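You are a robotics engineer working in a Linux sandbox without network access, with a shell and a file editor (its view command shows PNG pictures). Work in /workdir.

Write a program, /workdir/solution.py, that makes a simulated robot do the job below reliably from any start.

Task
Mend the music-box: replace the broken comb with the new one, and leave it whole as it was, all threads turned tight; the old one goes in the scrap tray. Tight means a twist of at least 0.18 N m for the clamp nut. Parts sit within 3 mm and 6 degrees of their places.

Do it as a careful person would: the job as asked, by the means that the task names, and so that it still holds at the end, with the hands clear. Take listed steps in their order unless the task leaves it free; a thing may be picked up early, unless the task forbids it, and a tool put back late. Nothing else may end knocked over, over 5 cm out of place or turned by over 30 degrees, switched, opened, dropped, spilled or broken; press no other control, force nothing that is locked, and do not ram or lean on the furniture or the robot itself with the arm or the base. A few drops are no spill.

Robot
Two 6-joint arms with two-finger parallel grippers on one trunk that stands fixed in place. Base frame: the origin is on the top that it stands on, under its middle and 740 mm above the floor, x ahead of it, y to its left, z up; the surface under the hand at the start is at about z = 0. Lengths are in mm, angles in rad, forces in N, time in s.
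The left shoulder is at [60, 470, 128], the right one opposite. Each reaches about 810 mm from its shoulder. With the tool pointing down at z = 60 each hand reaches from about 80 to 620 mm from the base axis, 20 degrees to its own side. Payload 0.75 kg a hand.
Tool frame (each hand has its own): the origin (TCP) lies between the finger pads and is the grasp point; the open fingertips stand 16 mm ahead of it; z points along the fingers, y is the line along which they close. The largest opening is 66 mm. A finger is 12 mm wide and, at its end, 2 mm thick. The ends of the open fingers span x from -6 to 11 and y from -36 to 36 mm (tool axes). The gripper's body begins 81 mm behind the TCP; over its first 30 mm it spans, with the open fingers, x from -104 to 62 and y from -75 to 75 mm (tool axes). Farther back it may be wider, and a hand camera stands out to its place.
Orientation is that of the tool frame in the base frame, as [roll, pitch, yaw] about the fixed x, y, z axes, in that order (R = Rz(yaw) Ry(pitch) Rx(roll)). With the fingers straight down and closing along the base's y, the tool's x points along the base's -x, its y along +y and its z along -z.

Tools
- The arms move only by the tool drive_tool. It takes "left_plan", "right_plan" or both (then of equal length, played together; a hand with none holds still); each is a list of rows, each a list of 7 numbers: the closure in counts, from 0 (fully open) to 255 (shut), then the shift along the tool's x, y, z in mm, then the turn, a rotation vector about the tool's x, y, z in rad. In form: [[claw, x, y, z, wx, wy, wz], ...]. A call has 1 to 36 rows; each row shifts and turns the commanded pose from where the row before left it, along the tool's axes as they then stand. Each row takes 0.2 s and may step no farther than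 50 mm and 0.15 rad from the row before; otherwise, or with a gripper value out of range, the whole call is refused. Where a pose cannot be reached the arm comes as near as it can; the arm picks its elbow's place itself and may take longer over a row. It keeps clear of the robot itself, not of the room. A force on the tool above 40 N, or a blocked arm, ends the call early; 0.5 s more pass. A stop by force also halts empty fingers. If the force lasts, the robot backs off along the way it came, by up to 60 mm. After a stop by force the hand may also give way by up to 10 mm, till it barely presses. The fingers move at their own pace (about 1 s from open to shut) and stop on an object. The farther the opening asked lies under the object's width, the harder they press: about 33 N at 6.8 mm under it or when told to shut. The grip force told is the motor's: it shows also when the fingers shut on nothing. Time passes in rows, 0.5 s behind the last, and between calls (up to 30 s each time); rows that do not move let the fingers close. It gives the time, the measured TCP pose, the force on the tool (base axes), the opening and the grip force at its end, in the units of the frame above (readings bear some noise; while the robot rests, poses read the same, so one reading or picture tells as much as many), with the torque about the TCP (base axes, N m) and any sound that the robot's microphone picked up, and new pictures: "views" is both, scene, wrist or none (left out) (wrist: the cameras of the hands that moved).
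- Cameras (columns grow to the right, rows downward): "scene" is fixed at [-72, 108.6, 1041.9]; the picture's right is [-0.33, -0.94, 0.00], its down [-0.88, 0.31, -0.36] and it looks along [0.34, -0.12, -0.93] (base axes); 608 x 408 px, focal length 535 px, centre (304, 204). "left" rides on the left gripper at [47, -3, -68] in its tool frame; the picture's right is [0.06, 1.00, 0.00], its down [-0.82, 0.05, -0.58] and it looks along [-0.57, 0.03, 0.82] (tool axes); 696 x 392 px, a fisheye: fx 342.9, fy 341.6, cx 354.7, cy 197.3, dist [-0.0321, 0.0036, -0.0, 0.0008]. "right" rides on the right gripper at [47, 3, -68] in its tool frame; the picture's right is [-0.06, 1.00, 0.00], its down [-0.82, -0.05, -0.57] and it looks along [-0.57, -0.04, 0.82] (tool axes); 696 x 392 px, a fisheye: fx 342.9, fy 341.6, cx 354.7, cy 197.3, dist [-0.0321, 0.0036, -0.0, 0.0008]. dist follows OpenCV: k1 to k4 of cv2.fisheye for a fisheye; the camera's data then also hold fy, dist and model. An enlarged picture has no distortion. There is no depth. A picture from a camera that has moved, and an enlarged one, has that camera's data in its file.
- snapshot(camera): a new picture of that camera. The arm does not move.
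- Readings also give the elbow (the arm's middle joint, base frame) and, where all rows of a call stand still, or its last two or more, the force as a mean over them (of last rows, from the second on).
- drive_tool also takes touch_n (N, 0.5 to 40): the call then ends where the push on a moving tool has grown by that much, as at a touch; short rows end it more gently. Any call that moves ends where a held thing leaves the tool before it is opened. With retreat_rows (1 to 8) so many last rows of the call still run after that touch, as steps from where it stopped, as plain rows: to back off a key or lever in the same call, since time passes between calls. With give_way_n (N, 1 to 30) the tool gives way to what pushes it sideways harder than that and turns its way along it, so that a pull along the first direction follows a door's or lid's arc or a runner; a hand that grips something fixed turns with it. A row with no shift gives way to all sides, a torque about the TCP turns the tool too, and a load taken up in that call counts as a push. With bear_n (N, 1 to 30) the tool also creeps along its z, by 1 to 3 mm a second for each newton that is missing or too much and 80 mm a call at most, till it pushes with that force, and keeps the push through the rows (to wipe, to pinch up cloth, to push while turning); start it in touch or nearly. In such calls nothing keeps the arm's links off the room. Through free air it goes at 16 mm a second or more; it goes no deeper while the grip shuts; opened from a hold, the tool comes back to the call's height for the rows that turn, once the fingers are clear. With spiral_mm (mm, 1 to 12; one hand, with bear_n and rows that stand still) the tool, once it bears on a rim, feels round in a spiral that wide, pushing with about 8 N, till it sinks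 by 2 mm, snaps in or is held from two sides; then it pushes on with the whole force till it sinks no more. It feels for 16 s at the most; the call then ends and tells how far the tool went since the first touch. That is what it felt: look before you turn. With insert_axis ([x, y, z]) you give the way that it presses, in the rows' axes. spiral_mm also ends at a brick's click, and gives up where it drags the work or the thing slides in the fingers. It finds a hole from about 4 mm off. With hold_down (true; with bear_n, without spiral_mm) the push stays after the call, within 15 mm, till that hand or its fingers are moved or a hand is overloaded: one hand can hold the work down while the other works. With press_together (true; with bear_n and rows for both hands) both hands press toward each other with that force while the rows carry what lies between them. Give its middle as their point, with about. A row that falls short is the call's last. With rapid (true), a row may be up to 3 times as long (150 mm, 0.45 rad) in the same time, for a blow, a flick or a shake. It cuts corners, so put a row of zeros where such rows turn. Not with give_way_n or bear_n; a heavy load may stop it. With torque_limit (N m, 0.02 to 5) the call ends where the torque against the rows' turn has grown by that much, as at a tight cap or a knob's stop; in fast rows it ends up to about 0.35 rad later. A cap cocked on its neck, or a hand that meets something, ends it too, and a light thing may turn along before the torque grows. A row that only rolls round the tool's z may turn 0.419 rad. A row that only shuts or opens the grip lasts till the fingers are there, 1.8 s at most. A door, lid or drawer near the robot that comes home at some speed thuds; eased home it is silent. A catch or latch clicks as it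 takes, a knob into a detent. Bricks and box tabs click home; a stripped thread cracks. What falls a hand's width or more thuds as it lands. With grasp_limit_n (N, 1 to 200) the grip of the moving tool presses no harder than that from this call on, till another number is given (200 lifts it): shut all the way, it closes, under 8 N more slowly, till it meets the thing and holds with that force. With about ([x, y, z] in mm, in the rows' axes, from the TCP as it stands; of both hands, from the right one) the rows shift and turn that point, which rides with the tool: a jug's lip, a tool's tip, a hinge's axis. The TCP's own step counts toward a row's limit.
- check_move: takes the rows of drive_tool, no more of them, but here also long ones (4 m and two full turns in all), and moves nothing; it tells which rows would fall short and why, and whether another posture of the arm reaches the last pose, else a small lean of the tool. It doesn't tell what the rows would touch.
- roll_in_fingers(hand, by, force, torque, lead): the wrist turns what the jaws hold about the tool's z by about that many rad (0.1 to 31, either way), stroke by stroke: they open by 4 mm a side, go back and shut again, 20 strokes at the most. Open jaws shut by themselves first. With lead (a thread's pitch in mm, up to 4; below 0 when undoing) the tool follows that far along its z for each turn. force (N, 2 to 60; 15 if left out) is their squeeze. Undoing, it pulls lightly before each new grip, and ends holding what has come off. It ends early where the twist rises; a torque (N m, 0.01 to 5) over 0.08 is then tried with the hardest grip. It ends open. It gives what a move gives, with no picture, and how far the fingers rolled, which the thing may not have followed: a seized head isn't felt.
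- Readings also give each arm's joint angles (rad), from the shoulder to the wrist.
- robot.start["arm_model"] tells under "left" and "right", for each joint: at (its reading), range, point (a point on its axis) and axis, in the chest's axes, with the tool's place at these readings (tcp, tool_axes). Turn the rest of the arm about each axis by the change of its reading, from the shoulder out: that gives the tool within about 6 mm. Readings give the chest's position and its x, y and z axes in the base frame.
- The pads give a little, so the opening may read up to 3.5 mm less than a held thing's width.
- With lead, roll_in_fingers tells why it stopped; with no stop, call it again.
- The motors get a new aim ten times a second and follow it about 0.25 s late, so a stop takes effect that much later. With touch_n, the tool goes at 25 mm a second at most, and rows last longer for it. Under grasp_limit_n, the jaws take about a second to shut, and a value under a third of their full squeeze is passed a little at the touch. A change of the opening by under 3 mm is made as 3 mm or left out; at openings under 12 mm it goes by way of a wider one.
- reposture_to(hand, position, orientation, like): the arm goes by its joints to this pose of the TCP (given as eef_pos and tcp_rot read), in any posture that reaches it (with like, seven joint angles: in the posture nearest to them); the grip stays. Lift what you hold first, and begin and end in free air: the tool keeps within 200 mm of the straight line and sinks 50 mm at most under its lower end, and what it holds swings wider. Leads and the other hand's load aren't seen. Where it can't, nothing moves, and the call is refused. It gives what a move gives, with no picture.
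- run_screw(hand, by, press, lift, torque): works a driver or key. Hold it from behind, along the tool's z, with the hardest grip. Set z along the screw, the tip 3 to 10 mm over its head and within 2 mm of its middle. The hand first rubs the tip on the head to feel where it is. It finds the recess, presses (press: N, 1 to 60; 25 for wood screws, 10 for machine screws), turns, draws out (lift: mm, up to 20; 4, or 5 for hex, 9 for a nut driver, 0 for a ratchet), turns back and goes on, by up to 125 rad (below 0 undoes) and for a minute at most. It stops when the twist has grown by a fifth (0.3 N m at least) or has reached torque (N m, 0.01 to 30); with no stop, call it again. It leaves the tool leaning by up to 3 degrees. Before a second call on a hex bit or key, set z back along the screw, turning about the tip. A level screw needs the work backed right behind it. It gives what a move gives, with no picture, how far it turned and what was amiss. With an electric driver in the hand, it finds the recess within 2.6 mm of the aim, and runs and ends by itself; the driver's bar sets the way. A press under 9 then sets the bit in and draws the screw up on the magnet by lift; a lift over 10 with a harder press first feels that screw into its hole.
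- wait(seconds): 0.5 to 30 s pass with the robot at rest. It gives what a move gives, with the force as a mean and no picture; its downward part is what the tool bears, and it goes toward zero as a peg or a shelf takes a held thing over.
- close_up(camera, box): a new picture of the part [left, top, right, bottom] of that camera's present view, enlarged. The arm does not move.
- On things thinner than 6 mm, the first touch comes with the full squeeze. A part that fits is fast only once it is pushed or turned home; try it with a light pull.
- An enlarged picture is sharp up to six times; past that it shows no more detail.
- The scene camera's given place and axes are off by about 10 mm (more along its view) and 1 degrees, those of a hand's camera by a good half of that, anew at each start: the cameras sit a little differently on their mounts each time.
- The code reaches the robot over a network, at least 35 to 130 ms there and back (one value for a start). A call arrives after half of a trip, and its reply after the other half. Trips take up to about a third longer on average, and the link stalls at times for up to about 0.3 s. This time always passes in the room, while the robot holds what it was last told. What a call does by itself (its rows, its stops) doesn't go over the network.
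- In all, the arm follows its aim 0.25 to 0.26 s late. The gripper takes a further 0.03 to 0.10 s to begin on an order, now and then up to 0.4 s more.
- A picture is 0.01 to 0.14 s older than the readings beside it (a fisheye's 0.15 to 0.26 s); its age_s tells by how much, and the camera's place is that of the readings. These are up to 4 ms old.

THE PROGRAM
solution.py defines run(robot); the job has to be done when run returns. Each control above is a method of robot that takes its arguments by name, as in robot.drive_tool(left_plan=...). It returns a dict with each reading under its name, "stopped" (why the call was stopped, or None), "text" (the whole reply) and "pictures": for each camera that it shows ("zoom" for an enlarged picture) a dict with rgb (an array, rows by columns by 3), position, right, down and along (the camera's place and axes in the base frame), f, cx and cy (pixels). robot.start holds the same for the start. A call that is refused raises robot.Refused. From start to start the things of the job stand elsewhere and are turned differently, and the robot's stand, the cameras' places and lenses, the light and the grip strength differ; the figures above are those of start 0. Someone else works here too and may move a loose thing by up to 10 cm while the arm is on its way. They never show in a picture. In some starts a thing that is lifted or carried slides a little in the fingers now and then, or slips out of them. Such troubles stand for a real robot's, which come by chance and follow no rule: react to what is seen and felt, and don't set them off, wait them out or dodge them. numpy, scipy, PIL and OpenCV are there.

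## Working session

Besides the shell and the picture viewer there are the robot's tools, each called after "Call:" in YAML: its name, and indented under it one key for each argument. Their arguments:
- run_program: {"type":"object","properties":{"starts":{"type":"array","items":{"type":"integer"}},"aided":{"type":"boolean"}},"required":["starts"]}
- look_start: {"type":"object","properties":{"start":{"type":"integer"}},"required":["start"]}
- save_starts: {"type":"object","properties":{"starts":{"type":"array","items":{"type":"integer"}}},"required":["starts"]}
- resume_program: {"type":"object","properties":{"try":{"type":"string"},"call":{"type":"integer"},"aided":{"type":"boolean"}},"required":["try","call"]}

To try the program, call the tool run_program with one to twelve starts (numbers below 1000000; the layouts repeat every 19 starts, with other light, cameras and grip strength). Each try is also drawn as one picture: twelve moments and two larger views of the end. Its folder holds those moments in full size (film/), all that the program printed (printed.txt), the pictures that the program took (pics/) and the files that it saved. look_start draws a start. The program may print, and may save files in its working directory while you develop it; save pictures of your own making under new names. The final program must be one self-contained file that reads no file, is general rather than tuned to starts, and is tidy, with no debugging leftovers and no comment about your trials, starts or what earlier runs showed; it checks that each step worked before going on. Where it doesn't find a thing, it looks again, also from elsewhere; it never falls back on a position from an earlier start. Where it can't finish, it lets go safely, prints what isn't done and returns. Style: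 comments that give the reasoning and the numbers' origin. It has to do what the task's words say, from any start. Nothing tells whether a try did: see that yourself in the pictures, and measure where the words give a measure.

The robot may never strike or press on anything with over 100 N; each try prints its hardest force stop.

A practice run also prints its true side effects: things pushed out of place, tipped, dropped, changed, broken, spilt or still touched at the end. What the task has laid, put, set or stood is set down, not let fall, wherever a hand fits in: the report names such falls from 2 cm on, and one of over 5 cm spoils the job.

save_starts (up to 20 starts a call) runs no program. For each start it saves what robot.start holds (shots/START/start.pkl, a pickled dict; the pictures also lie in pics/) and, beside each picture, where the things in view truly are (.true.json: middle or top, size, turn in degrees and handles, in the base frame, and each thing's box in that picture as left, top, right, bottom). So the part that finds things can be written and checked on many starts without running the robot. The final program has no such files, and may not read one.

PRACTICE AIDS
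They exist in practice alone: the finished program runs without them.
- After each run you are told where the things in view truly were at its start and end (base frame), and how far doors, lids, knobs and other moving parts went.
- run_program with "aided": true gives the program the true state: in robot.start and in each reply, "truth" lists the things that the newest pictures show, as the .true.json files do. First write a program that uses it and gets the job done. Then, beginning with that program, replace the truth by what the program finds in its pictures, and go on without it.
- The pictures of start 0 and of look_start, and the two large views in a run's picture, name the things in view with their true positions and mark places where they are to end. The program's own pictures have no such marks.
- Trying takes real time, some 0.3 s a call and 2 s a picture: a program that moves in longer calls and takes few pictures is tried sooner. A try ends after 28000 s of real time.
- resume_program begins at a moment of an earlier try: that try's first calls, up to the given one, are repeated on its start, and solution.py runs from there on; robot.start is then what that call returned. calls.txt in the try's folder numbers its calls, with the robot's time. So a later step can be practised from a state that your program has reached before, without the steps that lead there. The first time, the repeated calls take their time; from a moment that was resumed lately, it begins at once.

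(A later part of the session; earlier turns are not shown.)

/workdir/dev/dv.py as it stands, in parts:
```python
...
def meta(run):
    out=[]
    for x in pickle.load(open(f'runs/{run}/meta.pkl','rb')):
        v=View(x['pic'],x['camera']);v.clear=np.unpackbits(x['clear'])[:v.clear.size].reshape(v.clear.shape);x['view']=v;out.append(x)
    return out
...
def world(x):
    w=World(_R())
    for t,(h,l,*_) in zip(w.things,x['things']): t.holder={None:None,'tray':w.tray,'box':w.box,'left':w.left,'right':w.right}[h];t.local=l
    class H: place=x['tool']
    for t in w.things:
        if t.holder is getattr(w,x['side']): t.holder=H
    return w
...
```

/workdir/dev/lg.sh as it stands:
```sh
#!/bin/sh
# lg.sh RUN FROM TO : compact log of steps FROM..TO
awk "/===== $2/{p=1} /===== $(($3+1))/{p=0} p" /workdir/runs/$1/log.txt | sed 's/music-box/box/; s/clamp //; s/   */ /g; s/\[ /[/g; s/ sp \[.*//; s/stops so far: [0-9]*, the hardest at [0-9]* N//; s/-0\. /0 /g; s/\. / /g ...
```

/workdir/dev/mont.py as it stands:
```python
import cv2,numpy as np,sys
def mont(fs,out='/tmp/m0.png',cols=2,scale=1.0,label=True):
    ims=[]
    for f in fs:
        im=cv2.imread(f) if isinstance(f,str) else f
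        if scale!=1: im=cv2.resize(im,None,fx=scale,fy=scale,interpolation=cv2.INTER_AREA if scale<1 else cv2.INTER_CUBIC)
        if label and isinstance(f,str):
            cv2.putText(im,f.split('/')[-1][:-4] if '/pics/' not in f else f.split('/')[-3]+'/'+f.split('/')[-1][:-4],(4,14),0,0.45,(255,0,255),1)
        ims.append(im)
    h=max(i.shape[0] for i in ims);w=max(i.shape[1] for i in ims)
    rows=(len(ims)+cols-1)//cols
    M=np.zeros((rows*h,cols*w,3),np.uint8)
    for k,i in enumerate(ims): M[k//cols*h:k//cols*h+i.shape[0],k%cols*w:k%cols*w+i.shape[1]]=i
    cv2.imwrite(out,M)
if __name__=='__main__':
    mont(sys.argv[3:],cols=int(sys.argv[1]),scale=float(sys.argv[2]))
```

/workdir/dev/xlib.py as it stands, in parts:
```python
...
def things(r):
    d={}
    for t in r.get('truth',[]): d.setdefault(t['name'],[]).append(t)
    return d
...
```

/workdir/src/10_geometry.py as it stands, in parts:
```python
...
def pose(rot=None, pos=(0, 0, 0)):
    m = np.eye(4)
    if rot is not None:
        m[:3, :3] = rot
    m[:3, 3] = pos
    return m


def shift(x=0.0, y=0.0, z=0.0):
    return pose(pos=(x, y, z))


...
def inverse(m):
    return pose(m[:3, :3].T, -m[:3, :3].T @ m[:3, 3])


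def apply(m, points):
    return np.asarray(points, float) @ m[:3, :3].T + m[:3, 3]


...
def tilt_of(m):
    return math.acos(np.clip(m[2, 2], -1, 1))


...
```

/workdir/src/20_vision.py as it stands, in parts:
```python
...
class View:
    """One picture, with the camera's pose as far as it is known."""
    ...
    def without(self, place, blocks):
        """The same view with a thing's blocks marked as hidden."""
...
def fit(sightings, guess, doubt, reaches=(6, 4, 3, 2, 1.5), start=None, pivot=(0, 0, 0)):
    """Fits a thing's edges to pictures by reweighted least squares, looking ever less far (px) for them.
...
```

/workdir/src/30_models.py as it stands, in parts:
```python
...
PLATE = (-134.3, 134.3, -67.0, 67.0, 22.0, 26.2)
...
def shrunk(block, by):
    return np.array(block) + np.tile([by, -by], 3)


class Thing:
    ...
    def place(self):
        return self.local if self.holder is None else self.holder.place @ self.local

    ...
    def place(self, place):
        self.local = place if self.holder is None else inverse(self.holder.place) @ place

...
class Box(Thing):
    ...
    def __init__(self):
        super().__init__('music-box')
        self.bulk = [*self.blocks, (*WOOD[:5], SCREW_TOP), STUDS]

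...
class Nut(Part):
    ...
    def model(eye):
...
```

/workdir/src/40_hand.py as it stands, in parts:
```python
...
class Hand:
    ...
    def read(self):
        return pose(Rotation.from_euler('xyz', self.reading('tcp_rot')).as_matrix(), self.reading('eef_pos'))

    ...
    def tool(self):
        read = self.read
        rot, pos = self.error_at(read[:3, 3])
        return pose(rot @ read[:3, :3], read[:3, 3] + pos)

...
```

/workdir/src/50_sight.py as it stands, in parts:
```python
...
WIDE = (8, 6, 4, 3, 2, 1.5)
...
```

```bash
cd /workdir && cat > /tmp/nt.py <<'E'
exec(open('/workdir/dev/dv.py').read())
for run in ['026_start8','027_start0','027_start3','027_start4','027_start13','027_start15','027_start6','027_start17']:
    M=meta(run);prev=None;local=None
    for i,x in enumerate(M):
        if 'things' not in x: continue
        held=[k for k in (5,6) if x['things'][k][0]==x['side']]
        newon=x['things'][3][0]=='box' and x['things'][4][0]=='box'
        if not(held and newon): local=None;continue
        k=held[0];w=world(x);nut=w.things[k];tool=x['tool'];v=x['view'];whole=View(x['pic'],x['camera'])
        g=inverse(nut.grips[0])[:3,:3]
        vb=v.without(nut.place,[shrunk(b,-1.5) for b in nut.blocks])
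        bf=[p for j,p,s in x['fits'] if j==0]
        piv=apply(inverse(w.box.place),tool[:3,3])
        if local is None:
            b=fit([(vb,w.model(w.box))],w.box.place,[1.5]*3+[.015]*3,WIDE,pivot=piv)
            base=pose(g,[0,0,20.5])
            free=fit([(whole,w.model(nut))],tool@base,[2,1.5,2.5,.003,.003,.003],WIDE)
            lf=inverse(tool)@free.place
            inb=inverse(b.place)@free.place
            # slide along sight to plate height
            eye=apply(inverse(b.place),x['camera'][:3,3]);top=apply(inb,[0,0,14]);d=(top-eye)/(top-eye)[2]
            moved=shift(*d*(PLATE[5]-inb[2,3]))@inb
            local=inverse(tool)@b.place@moved
            print(run,k,'first: free',lf[:3,3],'z in box',round(inb[2,3]-PLATE[5],2),'-> local',local[:3,3],'box',round(b.score,2),b.count,b.spread[:3])
            continue
        if bf:
            t=fit([(whole,w.model(nut))],tool@local,[.5,.5,.05,.003,.003,.003],WIDE)
            p=inverse(bf[0]@nut.seat)@tool@local;q=inverse(bf[0]@nut.seat)@t.place
            f=[pp for j,pp,s in x['fits'] if j==k]
            if p[2,3]<13: print('     #',i,'rigid',p[:3,3],'tight',q[:3,3],round(t.score,2),'was',(inverse(bf[0]@nut.seat)@f[0])[:3,3],'tilt',round(tilt_of(p)*57.3,1))
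E
python /tmp/nt.py
```

```text
026_start8 6 first: free [ 0.08  0.07 19.61] z in box -0.52 -> local [ 0.4   0.11 19.08] box 0.54 74 [0.21 0.08 0.17]
     # 87 rigid [-0.71 -1.96 11.47] tight [-0.52 -1.99 11.47] 0.6 was [-0.22 -0.12  9.85] tilt 2.8
     # 88 rigid [ 0.85 -1.97  8.68] tight [ 0.96 -1.93  8.68] 0.57 was [ 1.29 -0.15  7.11] tilt 2.7
026_start8 5 first: free [ 0.11 -0.01 21.3 ] z in box -1.32 -> local [ 0.92 -0.04 19.98] box 0.63 95 [0.28 0.26 0.56]
     # 101 rigid [-1.49 -1.58 10.4 ] tight [-1.6  -1.54 10.4 ] 0.57 was [-1.66 -1.36 10.08] tilt 0.6
     # 102 rigid [-0.26 -1.93 12.54] tight [-0.28 -1.83 12.54] 0.51 was [-0.39 -1.27 11.56] tilt 0.3
     # 103 rigid [ 0.69 -0.4  11.52] tight [ 0.69 -0.43 11.52] 0.59 was [ 0.71 -0.58 11.81] tilt 0.3
     # 104 rigid [-0.02 -0.49  6.81] tight [-0.1  -0.53  6.81] 0.53 was [-0.08  0.2   5.57] tilt 0.4
027_start0 6 first: free [-0.2  -0.05 19.69] z in box 1.13 -> local [-1.01 -0.06 20.82] box 0.69 123 [0.16 0.1  0.15]
     # 78 rigid [0.25 0.69 9.82] tight [0.32 0.72 9.82] 0.61 was [ 0.2  -0.34 11.32] tilt 0.8
     # 79 rigid [0.09 0.72 4.78] tight [0.05 1.33 4.77] 0.6 was [0.05 1.05 5.49] tilt 0.9
027_start0 5 first: free [-0.77  0.09 21.38] z in box -0.65 -> local [-0.37  0.08 20.73] box 0.62 99 [0.19 0.2  0.34]
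     # 91 rigid [-0.54 -0.44 12.53] tight [-0.53 -0.31 12.53] 0.6 was [-0.54  0.22 11.81] tilt 0.5
     # 92 rigid [-0.13 -0.44  6.27] tight [-0.1   0.1   6.28] 0.54 was [0.48 1.31 4.91] tilt 0.5
027_start3 6 first: free [ 0.68 -0.06 20.75] z in box 0.17 -> local [ 0.58 -0.06 20.92] box 0.51 75 [0.16 0.1  0.15]
     # 96 rigid [ 0.27  0.51 11.1 ] tight [ 0.16  0.39 11.1 ] 0.57 was [ 0.02 -1.03 12.64] tilt 0.2
     # 97 rigid [-0.18 -0.24 11.07] tight [-0.22 -0.16 11.07] 0.52 was [-0.39 -1.57 12.29] tilt 1.6
     # 98 rigid [ 0.94  0.86 10.22] tight [ 0.89  0.95 10.22] 0.6 was [ 0.76 -0.46 11.3 ] tilt 2.4
     # 99 rigid [0.27 0.95 5.85] tight [0.28 0.61 5.83] 0.6 was [ 0.04 -0.82  7.01] tilt 2.3
027_start3 5 first: free [-0.02 -0.01 20.12] z in box -0.47 -> local [ 0.26 -0.01 19.65] box 0.48 68 [0.21 0.18 0.35]
     # 112 rigid [ 0.29 -1.55  7.22] tight [ 0.36 -1.3   7.22] 0.45 was [0.17 0.23 5.01] tilt 1.4
027_start4 6 first: free [-0.1  -0.09 20.91] z in box 0.27 -> local [-0.28 -0.12 21.19] box 0.53 76 [0.16 0.1  0.17]
     # 73 rigid [ 0.85 -1.4  10.89] tight [ 0.95 -1.33 10.89] 0.6 was [ 0.9  -1.47 11.2 ] tilt 0.6
     # 74 rigid [-0.35  0.29 12.69] tight [-0.3   0.34 12.69] 0.56 was [-0.33  0.45 12.61] tilt 0.2
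     # 75 rigid [0.24 0.45 5.42] tight [0.23 0.43 5.42] 0.59 was [0.22 0.88 4.82] tilt 0.1
027_start4 5 first: free [-0.33 -0.08 21.67] z in box 0.01 -> local [-0.34 -0.08 21.68] box 0.65 92 [0.24 0.24 0.47]
     # 87 rigid [ 0.02 -0.71 11.27] tight [-0.02 -0.72 11.27] 0.54 was [-0.09  0.53 10.51] tilt 2.6
     # 88 rigid [-0.01 -0.6   5.75] tight [ 0.01 -0.85  5.76] 0.5 was [-0.05  0.45  5.2 ] tilt 2.7
027_start13 6 first: free [-0.23 -0.14 19.48] z in box 1.37 -> local [-1.22 -0.2  20.85] box 0.54 94 [0.26 0.14 0.2 ]
     # 86 rigid [-1.96  0.38 12.65] tight [-1.97  0.49 12.65] 0.54 was [-1.97 -0.96 14.53] tilt 0.9
     # 87 rigid [0.95 1.04 9.36] tight [0.81 0.99 9.36] 0.57 was [ 0.95 -0.34 11.28] tilt 0.4
     # 88 rigid [-0.41  1.6   9.95] tight [-0.52  1.48  9.95] 0.56 was [-1.17 -0.81 12.71] tilt 0.6
     # 89 rigid [0.56 2.52 9.88] tight [0.45 2.54 9.88] 0.49 was [-0.32  0.08 12.53] tilt 2.5
     # 90 rigid [0.8  1.83 5.2 ] tight [0.91 2.29 5.22] 0.62 was [0.2  1.03 6.22] tilt 3.1
027_start13 5 first: free [-1.18 -0.14 22.31] z in box 0.25 -> local [-1.32 -0.13 22.56] box 0.55 53 [0.25 0.1  0.24]
     # 102 rigid [ 0.13 -2.42  7.74] tight [ 0.09 -1.36  7.75] 0.47 was [-0.05 -1.47  7.86] tilt 0.4
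     # 103 rigid [ 0.63 -1.31  6.76] tight [ 0.57 -0.47  6.76] 0.48 was [ 0.42 -0.76  7.24] tilt 0.3
     # 104 rigid [-0.24 -2.02  9.19] tight [-0.29 -1.23  9.19] 0.53 was [-0.41 -1.55  9.85] tilt 0.6
     # 108 rigid [ 0.38 -1.6   6.97] tight [ 0.36 -0.77  7.01] 0.4 was [-0.42 -1.78  7.46] tilt 2.4
     # 112 rigid [ 2.03 -1.32 11.35] tight [ 1.98 -0.47 11.4 ] 0.47 was [ 1.1  -1.74 12.27] tilt 4.7
     # 113 rigid [ 0.42 -0.19 10.31] tight [ 0.4   0.63 10.35] 0.51 was [-0.39 -0.15 10.5 ] tilt 4.5
     # 114 rigid [0.59 0.22 8.95] tight [0.56 1.04 8.99] 0.45 was [-0.23  0.35  8.96] tilt 4.5
     # 115 rigid [ 0.93 -0.15  6.81] tight [ 0.94 -0.31  6.81] 0.56 was [ 0.03 -1.48  7.69] tilt 3.6
027_start13 5 first: free [-0.46  0.02 22.02] z in box -27.04 -> local [14.83 -0.73 -5.1 ] box 0.27 12 [1.5  0.72 0.7 ]
027_start15 6 first: free [ 0.17 -0.04 20.31] z in box 0.78 -> local [-0.32 -0.04 21.09] box 0.7 108 [0.17 0.09 0.15]
     # 93 rigid [-0.56  0.87 12.67] tight [-0.53  1.07 12.67] 0.53 was [-0.78  1.48 12.83] tilt 2.7
     # 94 rigid [ 0.16 -0.96 11.75] tight [ 0.14 -0.8  11.74] 0.67 was [-0.14 -0.35 11.68] tilt 2.7
     # 95 rigid [ 0.35 -0.74  5.54] tight [ 0.48 -0.3   5.52] 0.57 was [0.21 0.12 5.49] tilt 2.7
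027_start15 5 first: free [-1.41  0.07 20.62] z in box 1.66 -> local [-2.49  0.07 22.27] box 0.48 74 [0.33 0.32 0.69]
     # 107 rigid [-0.64 -0.83 11.03] tight [-0.7  -0.78 11.03] 0.69 was [-0.65 -1.68 12.23] tilt 0.1
     # 108 rigid [0.97 0.91 8.08] tight [0.84 0.99 8.08] 0.63 was [ 0.95 -0.24  9.85] tilt 0.5
     # 109 rigid [1.55 0.05 7.64] tight [1.51 0.2  7.64] 0.6 was [ 1.5  -1.03  9.28] tilt 0.4
     # 110 rigid [-0.28  2.47  9.49] tight [-0.42  2.56  9.49] 0.54 was [-0.35  2.06 10.17] tilt 0.4
     # 112 rigid [0.54 0.34 5.94] tight [0.45 0.48 5.94] 0.57 was [ 0.36 -1.    7.16] tilt 0.5
027_start6 6 first: free [ 0.19 -0.14 21.35] z in box -0.24 -> local [ 0.35 -0.12 21.11] box 0.49 78 [0.24 0.15 0.25]
     # 84 rigid [-0.63 -0.53 11.37] tight [-0.63 -0.52 11.36] 0.58 was [-0.58 -0.18 10.69] tilt 0.4
     # 85 rigid [ 0.48 -0.58  5.98] tight [ 0.54 -0.42  5.98] 0.6 was [ 0.6  -0.09  5.53] tilt 0.5
027_start6 5 first: free [-0.64  0.02 19.68] z in box 1.22 -> local [-1.45 -0.08 20.89] box 0.57 84 [0.25 0.29 0.56]
     # 96 rigid [-0.41 -3.16 10.55] tight [-0.51 -3.27 10.56] 0.5 was [-0.07 -1.13  9.53] tilt 5.7
     # 97 rigid [-1.1  -1.6  12.72] tight [-1.29 -1.58 12.72] 0.56 was [-0.81  0.33 11.86] tilt 6.2
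     # 98 rigid [ 0.51 -2.97  8.12] tight [ 0.37 -2.99  8.13] 0.58 was [ 0.77 -0.9   6.89] tilt 6.4
027_start17 6 first: free [ 0.52 -0.11 19.35] z in box 0.83 -> local [-0.05 -0.16 20.19] box 0.64 106 [0.21 0.11 0.17]
     # 95 rigid [ 0.78 -0.99 10.11] tight [ 0.75 -0.91 10.11] 0.68 was [ 0.69 -1.71 11.22] tilt 0.4
     # 96 rigid [1.13 2.33 9.66] tight [1.18 2.42 9.66] 0.66 was [ 1.07  1.54 10.77] tilt 0.3
     # 97 rigid [-0.55  0.55 11.52] tight [-0.38  0.45 11.52] 0.48 was [-0.64 -0.19 12.86] tilt 0.1
     # 98 rigid [ 0.15 -0.47  6.6 ] tight [ 0.01 -0.47  6.6 ] 0.51 was [ 0.07 -1.13  7.8 ] tilt 0.4
     # 99 rigid [0.38 1.25 4.12] tight [0.52 1.13 4.12] 0.43 was [0.21 0.41 5.49] tilt 0.5
027_start17 5 first: free [ 0.82 -0.01 18.77] z in box -0.72 -> local [ 1.26 -0.02 18.06] box 0.59 76 [0.29 0.22 0.49]
     # 110 rigid [ 1.42  0.43 12.79] tight [ 1.33  0.58 12.79] 0.57 was [ 2.23  0.92 12.41] tilt 0.4
     # 113 rigid [-0.34 -0.04 11.79] tight [-0.33  0.01 11.79] 0.56 was [ 0.49  0.45 11.31] tilt 4.3
     # 114 rigid [-0.77 -0.21  7.33] tight [-1.04 -0.46  7.35] 0.36 was [ 0.05 -0.94  8.2 ] tilt 4.5
     # 115 rigid [0.1  0.49 6.32] tight [-0.14  0.06  6.34] 0.53 was [0.89 0.26 6.08] tilt 4.2
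```

```bash
cd /workdir && for r in 026_start8 027_start0 027_start3 027_start4 027_start13 027_start15 027_start6 027_start17; do echo $r; grep -B1 -E "^  pull" runs/$r/log.txt | grep -v '^--' | sed 's/music-box//; s/   */ /g; s/\[ /[/g; s/ T \[[^]]*\]//' | awk '/stroke/{printf "\n  %s |",$0;next}{printf "%s |",$0}' | sed 's/ pull//g; s/stroke [a-z]* nut//'; echo; done | cut -c1-260
```

```text
026_start8

    [4.59 6.57 23.9 ] F [-0.6 2.8 -3.9] z 87.3 | [0.4] F [2.2 -3.9 -5.6] z 87.7 | [0.7] F [0.5 -2.4 -5.9] z 88.0 | [2.6] F [0.3 1.3 -7.2] z 89.9 | [5.] F [-0.4 0.1 -7.9] z 92.3 |
    [4.6 6.58 23.6 ] F [2. 6.4 -0.1] z 88.0 | [0.1] F [0.4 2.2 -5. ] z 88.1 | [0.9] F [0.2 0.9 -6.4] z 88.9 | [1.9] F [-0.6 -0.3 -5. ] z 89.9 | [5.5] F [0.7 2.2 -6. ] z 93.5 |
027_start0

    [4.59 6.57 24.2 ] F [1.4 -9.7 -3. ] z 89.0 | [0.9] F [0.5 -0.5 -7.3] z 89.9 | [2.2] F [0.4 -1.9 -7. ] z 91.2 | [5.5] F [0.4 -3. -7.3] z 94.5 |
    [4.59 6.57 23.9 ] F [1.2 3.3 -3.8] z 89.9 | [0.5] F [0.7 3. -6.4] z 90.4 | [2.3] F [-0.2 1.1 -7.7] z 92.2 | [5.8] F [0. -0.3 -7.6] z 95.7 |
027_start3

    [4.58 6.57 23.9 ] F [3.2 6.8 -2.5] z 89.0 | [1.] F [1.8 2.6 -7.6] z 90.0 | [3.6] F [0.6 1.5 -6.8] z 92.6 |
    [4.58 6.57 24.2 ] F [-0.3 -0.4 -6.2] z 90.7 | [1.5] F [0.6 1.3 -7.4] z 92.2 | [4.] F [-0.3 1.1 -7.2] z 94.7 |
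027_start4

    [4.59 6.58 23.7 ] F [3.1 7.1 -3.7] z 85.7 | [1.1] F [2.1 3.7 -6.7] z 86.8 | [1.9] F [0.3 -1.3 -6.2] z 87.6 | [3.2] F [-1. -1. -6.8] z 88.9 |
    [4.6 6.58 23.7 ] F [1.1 4.8 -1.4] z 87.0 | [0.6] F [1.5 4.2 -7.9] z 87.6 | [1.9] F [1.1 1.3 -7.7] z 88.9 | [4.3] F [0. 0.3 -8.8] z 91.3 |
027_start13

    [4.58 6.56 24.1 ] F [0. 1.5 -1.4] z 85.3 | [1.4] F [-3.6 6.9 -4.8] z 86.7 | [2.] F [-2.3 3.9 -5.6] z 87.3 | [4.5] F [-1.5 5. -4.8] z 89.8 |
    [4.6 6.51 23.5 ] F [0.8 3. -5.6] z 90.7 | [1.9] F [2.5 7.9 -3.6] z 92.6 | [4.9] F [0.4 1.5 -7.1] z 95.6 |
027_start15

    [4.6 6.58 23.8 ] F [1.6 2.1 -4.2] z 89.4 | [1.3] F [-2. -6.9 -3.9] z 90.7 | [3.7] F [-1.6 -5.5 -5.1] z 93.1 |
    [4.58 6.57 23.9 ] F [-1.2 -1. -2.1] z 90.4 | [0.9] F [0. 1.1 -6.9] z 91.3 | [3.6] F [1. 3.7 -6.9] z 94.0 |
027_start6

    [4.6 6.57 23.8 ] F [1.8 8.1 -0.3] z 85.7 | [0.3] F [-0.4 3.8 -3.1] z 86.0 | [1.3] F [0. 2.3 -6.2] z 87.0 | [2.5] F [0.5 1.4 -7.4] z 88.2 | [5.7] F [0.2 0.6 -8.1] z 91.4 |
    [4.59 6.56 24.1 ] F [3.1 4.5 -3.5] z 88.2 | [0.3] F [-0.3 0.9 -7.3] z 88.5 | [2.9] F [-0.1 0.7 -6.7] z 91.1 | [5.2] F [0.8 1. -7.3] z 93.4 |
027_start17

    [4.59 6.57 23.8 ] F [1.3 -2. 2.5] z 88.7 | [0.] F [-2.7 7.8 -4.9] z 88.7 | [1.4] F [-2.3 4.9 -4.4] z 90.1 | [4.1] F [-2.5 5.6 -4.7] z 92.8 |
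    [4.58 6.57 23.8 ] F [0.6 7. 0.1] z 87.6 | [0.1] F [3.6 8.3 -3.8] z 87.7 | [0.7] F [0.8 1.6 -4.9] z 88.3 | [1.4] F [-0.3 0.2 -5.2] z 89.0 | [3.3] F [0.9 1.6 -6.7] z 90.9 |
```

```bash
cd /workdir && for r in 026_start8 027_start*; do :; done; for r in runs/026_start8 runs/027_start*; do echo $r; grep -E "^  nestle|held . (broken|new) comb" $r/log.txt | sed 's/music-box//; s/   */ /g; s/\[ /[/g; s/ T \[.*//; s/ F .*//; s/#[0-9]* t=[0-9]* //; s/n=[0-9]* //' | awk '/nestle/{if(!p)printf "\n %s",$2; p=1;c=0; printf " N[%.1f %.1f %.1f]",substr($4,2),$5,$6;next}{p=0;c++; if(c<=2) printf "  H%s %s %s %s %s %s %s g%s",c,$6,$7,$8,$9,$10,$11,$NF}'; echo; done | grep -v '^$' | cut -c1-230
```

```text
runs/026_start8
 broken N[4.4 -0.4 -3.7] N[0.7 1.2 0.1] N[-1.8 1.6 0.6]  H1 [-0.4 -0.4 1. 0. -0.2 -2.7] g25.1  H2 [0.4 0. 1.2 0.9 -2.3 -1.4] g24.5
 new N[4.2 -1.2 -2.0] N[-0.1 0.3 -0.3]  H1 [0.1 0.1 -0.1 -0.1 -0.3 0.8] g24.5  H2 [0.1 0.2 -0.1 0.1 -0.5 0.8] g24.5
runs/027_start0
 broken N[4.2 -0.1 -2.5] N[-0.6 0.9 -2.2] N[-1.7 0.5 -2.1] N[-1.5 0.5 -1.1]  H1 [0.3 0.2 0.4 0.4 0.3 -1.3] g24.4  H2 [0.1 -0. 0.7 0.1 0.1 -1.4] g24.4
 new N[5.6 0.6 -2.2] N[-1.3 -2.5 -2.0] N[-0.4 0.3 1.4] N[-0.6 1.4 1.2]  H1 [-1.2 -0. -0.3 0.2 0.4 -0. g24.4  H2 [-1.1 0.2 -0.4 0.4 0.2 0.1] g24.4
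runs/027_start1
 broken N[4.9 1.1 -3.0] N[0.3 -0.0 1.3] N[-2.0 2.4 -1.6] N[-1.3 -1.0 -1.7]  H1 [1.6 -0.4 1.7 -4.3 0.4 0.6] g25.7  H2 [1. -0.4 1.8 -3.5 -0.1 0.8] g24.5
 new N[5.5 -0.0 -2.7] N[0.1 -1.1 -0.5]  H1 [0.1 0.2 -0.3 0.2 -0.3 1.4] g24.5  H2 [0.2 0. -0.4 0.1 -0.4 1.4] g24.5
 new N[4.6 0.1 -4.9] N[-0.7 4.7 -3.6] N[0.8 3.8 0.2] N[1.1 -1.9 0.1]  H1 [1.2 -0.3 0.4 -0.1 0. -0.1] g24.5  H2 [1.3 -0.3 0.3 -0.3 -0. -0.1] g24.5
runs/027_start13
 broken N[6.8 1.2 -3.4] N[-0.5 1.8 -1.7] N[-0.1 0.5 -0.2]  H1 [0.3 -0.2 0. -0.5 0.4 -0.2] g24.4  H2 [0.5 -0.1 -0.3 -0.5 0.5 -0.1] g24.4
 new N[5.3 0.2 -2.4] N[-1.9 0.1 -1.8] N[-1.0 -0.5 1.8] N[-1.8 0.5 -0.7]  H1 [-1.3 -0.1 -1. -0.4 -0.3 -0.5] g24.4  H2 [-1.3 -0.1 -0.9 -0.1 -0.4 -0.5] g24.4
runs/027_start15
 broken N[6.1 0.8 -3.0] N[-0.3 1.6 -1.0]  H1 [-0.6 -0.4 -0.7 0.3 -0.1 -1.9] g25.0  H2 [-0.2 -0.6 -0.7 -0.3 -0.7 -1.9] g25.0
 new N[4.6 0.3 -2.9] N[-0.8 -1.0 1.1] N[-0.9 -0.4 -1.0]  H1 [-0.4 0.1 -1.4 1.3 0.1 -0.1] g24.5  H2 [-0.3 -0.2 -1.4 0. -0. -0.2] g24.5
 new N[6.2 -0.8 -5.0] N[0.1 -1.0 0.5]  H1 [0.4 0.6 0.8 1.7 0.1 1. g24.5  H2 [0.5 0.4 0.7 0.3 0. 1. g24.5
runs/027_start17
 broken N[4.6 1.4 -3.2] N[-1.5 0.3 -0.5]  H1 [-0.5 -0.5 -0.2 -0. -0.5 -1.7] g25.1  H2 [-0.1 -0.2 -0.3 0.4 -2. -1.2] g25.1
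 new N[5.3 0.5 -2.8] N[-0.7 0.9 0.4]  H1 [-0.5 -0.3 0.5 1.2 -0.5 -2.1] g24.8  H2 [-0.4 -0.1 0.5 1. -0.6 -1.8] g24.4
 new N[5.5 0.7 -4.7] N[0.5 -0.4 -0.1]  H1 [0.6 0.3 0.2 0.7 0.3 1.6] g24.4  H2 [0.8 0.7 0.4 2. -0. 2. g24.4
runs/027_start2
 broken N[5.0 0.5 -3.4] N[-1.4 -0.1 -0.8]  H1 [-0.4 -0.2 -0.6 0.2 -0.3 -1.8] g25.0  H2 [0.7 0.7 -2.8 2.8 1.7 -0.5] g25.0
 broken N[4.8 1.1 -2.9] N[-1.4 0.2 -0.9]  H1 [-1.3 -0. -1.1 0.2 -0.3 -0.3] g25.6  H2 [-1.5 0.1 -0.7 1.1 1. 0.3] g25.6
 broken N[4.5 0.1 -3.4] N[1.1 1.6 -0.8] N[1.0 1.5 -0.8] N[0.8 1.6 -0.7]  H1 [1.3 0.1 -0.2 -0.1 0.1 -1.4] g24.3  H2 [1.8 0.3 -0.5 0.3 -1.2 -0.6] g24.3
 broken N[4.5 0.2 -3.4] N[0.4 1.6 -0.8]  H1 [0.7 0.3 -0.5 0.2 0.1 -1. g24.3  H2 [0.8 0.2 -0.5 -0.9 -0.1 -1. g24.3
 new N[6.2 -0.9 -2.9] N[0.1 0.7 -0.3]  H1 [0.2 0.6 -0.5 2.1 -0.3 0.7] g24.3  H2 [0.2 0.7 -0.4 2.7 -0.4 0.7] g24.3
 new N[5.4 2.0 -3.1] N[0.2 -0.5 -0.6]  H1 [0.3 -0.1 -0.6 -0.2 0.1 0.1] g24.3  H2 [0.3 -0. -0.6 -0.1 -0.1 0.2] g24.3
 new N[6.8 -0.2 -4.4] N[0.4 1.8 -0.3]  H1 [0.8 -0.1 0. -1. -0.2 0.3] g24.3  H2 [0.9 0. -0.1 -0.7 -0.3 0.5] g24.3
 new N[5.3 0.7 -3.5] N[0.1 0.9 -0.7]  H1 [-2.2 0.6 -0.5 -0.5 -2.3 0.1] g24.0  H2 [-2.3 0.4 -0.5 -3.2 -3.1 1.5] g23.7
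 new N[3.8 -0.2 -2.3] N[0.9 0.3 -2.7] N[0.7 -1.7 -0.3]  H1 [1.4 -0. 0.3 -0.9 -0.8 -1.2] g24.6  H2 [1.5 0. 0.3 -0.3 -0.9 -1.2] g24.6
runs/027_start3
 broken N[4.9 0.8 -1.0] N[-1.0 0.2 -2.3] N[-1.2 0.6 -0.3]  H1 [0.1 0.1 0.8 0.4 0.1 -1.2] g24.4  H2 [0.3 0.1 0.9 0.8 -0.3 -0.7] g24.4
 broken N[3.6 0.5 -1.7] N[-0.8 -0.6 0.1]  H1 [-0.3 0.6 -0.6 0.3 -0.5 1.1] g24.9  H2 [-0.3 0.6 -0.4 0.8 -0.7 1. g24.9
 new N[2.7 -0.2 -3.5] N[-1.0 2.3 -1.0] N[-1.3 -0.2 -1.5] N[-0.0 -1.1 1.3] N[3.2 1.4 -2.0] N[-0.3 0.2 -0.7]  H1 [-0.3 0. 0. 0. 0. 0.7] g24.4  H2 [-0.2 0. -0.1 0.1 -0.1 0.7] g24.4
runs/027_start4
 broken N[4.8 0.2 -3.0] N[-1.6 1.5 -5.0] N[-0.7 1.4 0.7]  H1 [1.4 -0. 1.4 -3.8 0.5 -0.5] g25.8  H2 [0.7 -0.5 1.5 -3.5 -0.2 -1. g24.6
 new N[4.5 -0.8 -1.7] N[-1.4 0.0 -0.2]  H1 [-1.1 0.1 -0.5 -1.7 -0.5 1.9] g25.1  H2 [-1. 0.1 -0.3 -2. -0.9 2.1] g25.1
runs/027_start5
runs/027_start6
 broken N[4.7 1.2 -9.5] N[-1.5 -0.9 -6.6] N[-1.8 -1.2 -2.3] N[-1.1 -1.4 -1.0]  H1 [0.6 -0.5 -0.4 -4.2 0.8 -0.3] g24.8  H2 [0.6 -0.5 -0.3 -4.3 0.4 -0.3] g24.8
 new N[4.5 0.7 -3.2] N[-1.0 0.2 -0.0]  H1 [-1. -0.2 -0. 0.8 -0.3 -0.6] g24.5  H2 [-1.1 -0.3 0.1 0.9 -0.4 -0.6] g24.5
```

```bash
cd /workdir && sh dev/lg.sh 027_start2 4 4 | sed -n '5,40p'; sh dev/lg.sh 027_start15 4 4 | sed -n '6,14p'
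```

```text
 #31 t=360 part l broken comb 0.76 n=70 [0 -0.4 0.2 0.6 0 -0.2]
 #32 t=365 see l box 0.71 n=265 d [0.3 -0.3 0 -0.2 0.1 -0.4] tcp [-68.1 -36.8 72.3]
 #32 t=365 part l broken comb 0.74 n=65 [0 -0.4 0.1 -0.1 -0.1 -0.2]
 #33 t=368 see l box 0.79 n=211 d [0.6 -0.1 -0.2 -0.1 -0.1 -0.1] tcp [-67.7 -35.7 62.6]
 #33 t=368 part l broken comb 0.81 n=70 [0 -0.4 0 -0.5 -0.1 -0.2]
 nestle broken comb [5 0.51 -3.43 -0.38 0.14 0.02] F [1.6 -1 5 ] T [0.21 0.19 0.04] z 62.6
 #34 t=371 see l box 0.71 n=174 d [0.1 0 0 -0.1 0.2 0 ] tcp [-61.4 -36.1 59.7]
 #34 t=371 part l broken comb 0.78 n=68 [0 -0.5 0.3 -1.6 0.7 -0.5]
 nestle broken comb [-1.44 -0.07 -0.81 0.2 0.07 -0.94] F [-4 13.1 4.5] T [-0.26 -0.12 0.15] z 59.7
 #35 t=374 held l broken comb 0.71 n=81 [-0.4 -0.2 -0.6 0.2 -0.3 -1.8] gap 25.0
 #36 t=378 held l broken comb 0.63 n=72 [0.7 0.7 -2.8 2.8 1.7 -0.5] gap 25.0
 [234 drive_tool] stopped in row 5 (left hand): the held thing left the tool; CP is now the measured one
!!!! Trouble: the broken comb has slipped out of the left hand.
 #37 t=385 see l box 0.47 n=62 d [17.4 5.1 -4 2.1 -0.7 1.5] tcp [-54.6 7.4 195.7]
 #37 t=385 fallen l broken comb 0.61 n=61 [172.2 121 5.4 -0.9 4.2 -88.5]
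 #38 t=391 see l broken comb 0.48 n=67 d [1.1 -6 -0.4 -1.5 0.1 -1.4] tcp [-60.5 -26 155.1]
 #39 t=394 see l broken comb 0.26 n=36 d [-9.1 -5.3 -2.9 -0.3 0.6 -0.9] tcp [-75.1 -26.1 62.7]
 #40 t=397 see l broken comb 0.44 n=69 d [2.1 2.8 0.5 0.6 -0.8 0.7] tcp [-25.4 0.7 187.8]
 #41 t=401 see l broken comb 0.39 n=52 d [-9.2 -7.1 0.5 -0.3 -0.8 -1.5] tcp [-71.6 -25 67.3]
 #42 t=404 see l broken comb 0.42 n=67 d [-0.1 0.1 -0.5 0 0.2 0.2] tcp [-26.8 -2.3 196.1]
 #43 t=408 see l broken comb 0.44 n=56 d [-10.6 -7.8 -8.2 0.2 0.2 -1.7] tcp [-74.9 -25.3 58.3]
 #44 t=411 see l broken comb 0.44 n=69 d [0.2 -0.1 -0.3 -0.1 -0.1 -0.1] tcp [-27.7 -3.3 193.8]
 #45 t=414 see l broken comb 0.36 n=47 d [-8 -6.9 0.2 -0.3 0.3 -1.8] tcp [-71.8 -25.9 66.6]
 #46 t=418 see l broken comb 0.42 n=67 d [-0.2 0.1 0.3 0.1 0 0 ] tcp [-27 -3.2 196.5]
 #47 t=421 see l broken comb 0.28 n=40 d [-3.2 10.1 -7.4 1.1 1.1 -1.9] tcp [-69.5 -8.1 59.3]
 #48 t=424 see l broken comb 0.46 n=72 d [0 0 0 0 -0.1 0 ] tcp [-25.8 -2.5 195.8]
 #49 t=428 see l broken comb 0.27 n=38 d [-2.6 10.4 -8.4 0.6 0.6 -1.7] tcp [-65.4 -8.2 58.2]
 #50 t=431 see l broken comb 0.45 n=70 d [-0.1 0.1 -0.2 0 0.1 -0.1] tcp [-28 -1.7 194.3]
 #51 t=435 see l broken comb 0.42 n=53 d [-11 -8.1 -7.9 0.6 0.3 -1.8] tcp [-75.9 -26.2 58.5]
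 #52 t=438 see l broken comb 0.42 n=67 d [0 0.1 0.1 0 -0.1 0 ] tcp [-27.2 0 195.5]
 #53 t=441 see l broken comb 0.27 n=39 d [-9.8 11.1 2.5 0.9 -1.5 -1.3] tcp [-74.3 -9.5 68.6]
 #54 t=445 see l broken comb 0.45 n=71 d [0 -0.1 -0.2 -0.1 0 -0.3] tcp [-26.4 -3.6 195 ]
 #55 t=448 see l broken comb 0.33 n=45 d [-9.5 -7.9 3.5 0.1 0 -1.4] tcp [-72.9 -26.5 69.3]
 #56 t=452 see l broken comb 0.42 n=67 d [-0.1 0.2 -0.1 0.1 0 0.3] tcp [-26.8 -0.4 194.9]
 #57 t=455 see l broken comb 0.34 n=45 d [-9.3 -8.4 0.6 0.2 -0.4 -1.6] tcp [-74.6 -27.7 66.5]
 #58 t=458 see l broken comb 0.42 n=66 d [0.1 0 0 0 -0.1 0 ] tcp [-25.5 -0.5 195.5]
 #30 t=364 see l box 0.72 n=240 d [0 -0.3 -0.1 0 -0.1 -0.4] tcp [-70.1 -36.3 74.1]
 #30 t=364 part l broken comb 0.72 n=64 [-0.1 -0.5 0 -0.8 -0.2 0 ]
 #31 t=368 see l box 0.69 n=248 d [-0.1 0.1 0.1 0 0 0.1] tcp [-67.6 -37 74.2]
 #31 t=368 part l broken comb 0.75 n=66 [-0.1 -0.4 0.2 0.6 0 0.1]
 #32 t=371 see l box 0.76 n=169 d [0.1 -0.1 -0.1 -0.1 -0.2 0 ] tcp [-68.6 -35.7 62.2]
 #32 t=371 part l broken comb 0.81 n=51 [0 -0.2 1.1 0.3 -0.8 0.2]
 nestle broken comb [6.07 0.77 -2.97 -0.37 -0.08 0.44] F [1.2 -0.6 4.5] T [0.29 0.18 0.02] z 62.2
 #33 t=374 see l box 0.75 n=167 d [-0.1 0.2 -0.1 0 -0.2 0.1] tcp [-62.4 -34.7 60 ]
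 #33 t=374 part l broken comb 0.78 n=50 [0 -0.2 0.8 0.4 -0.6 0.2]
```

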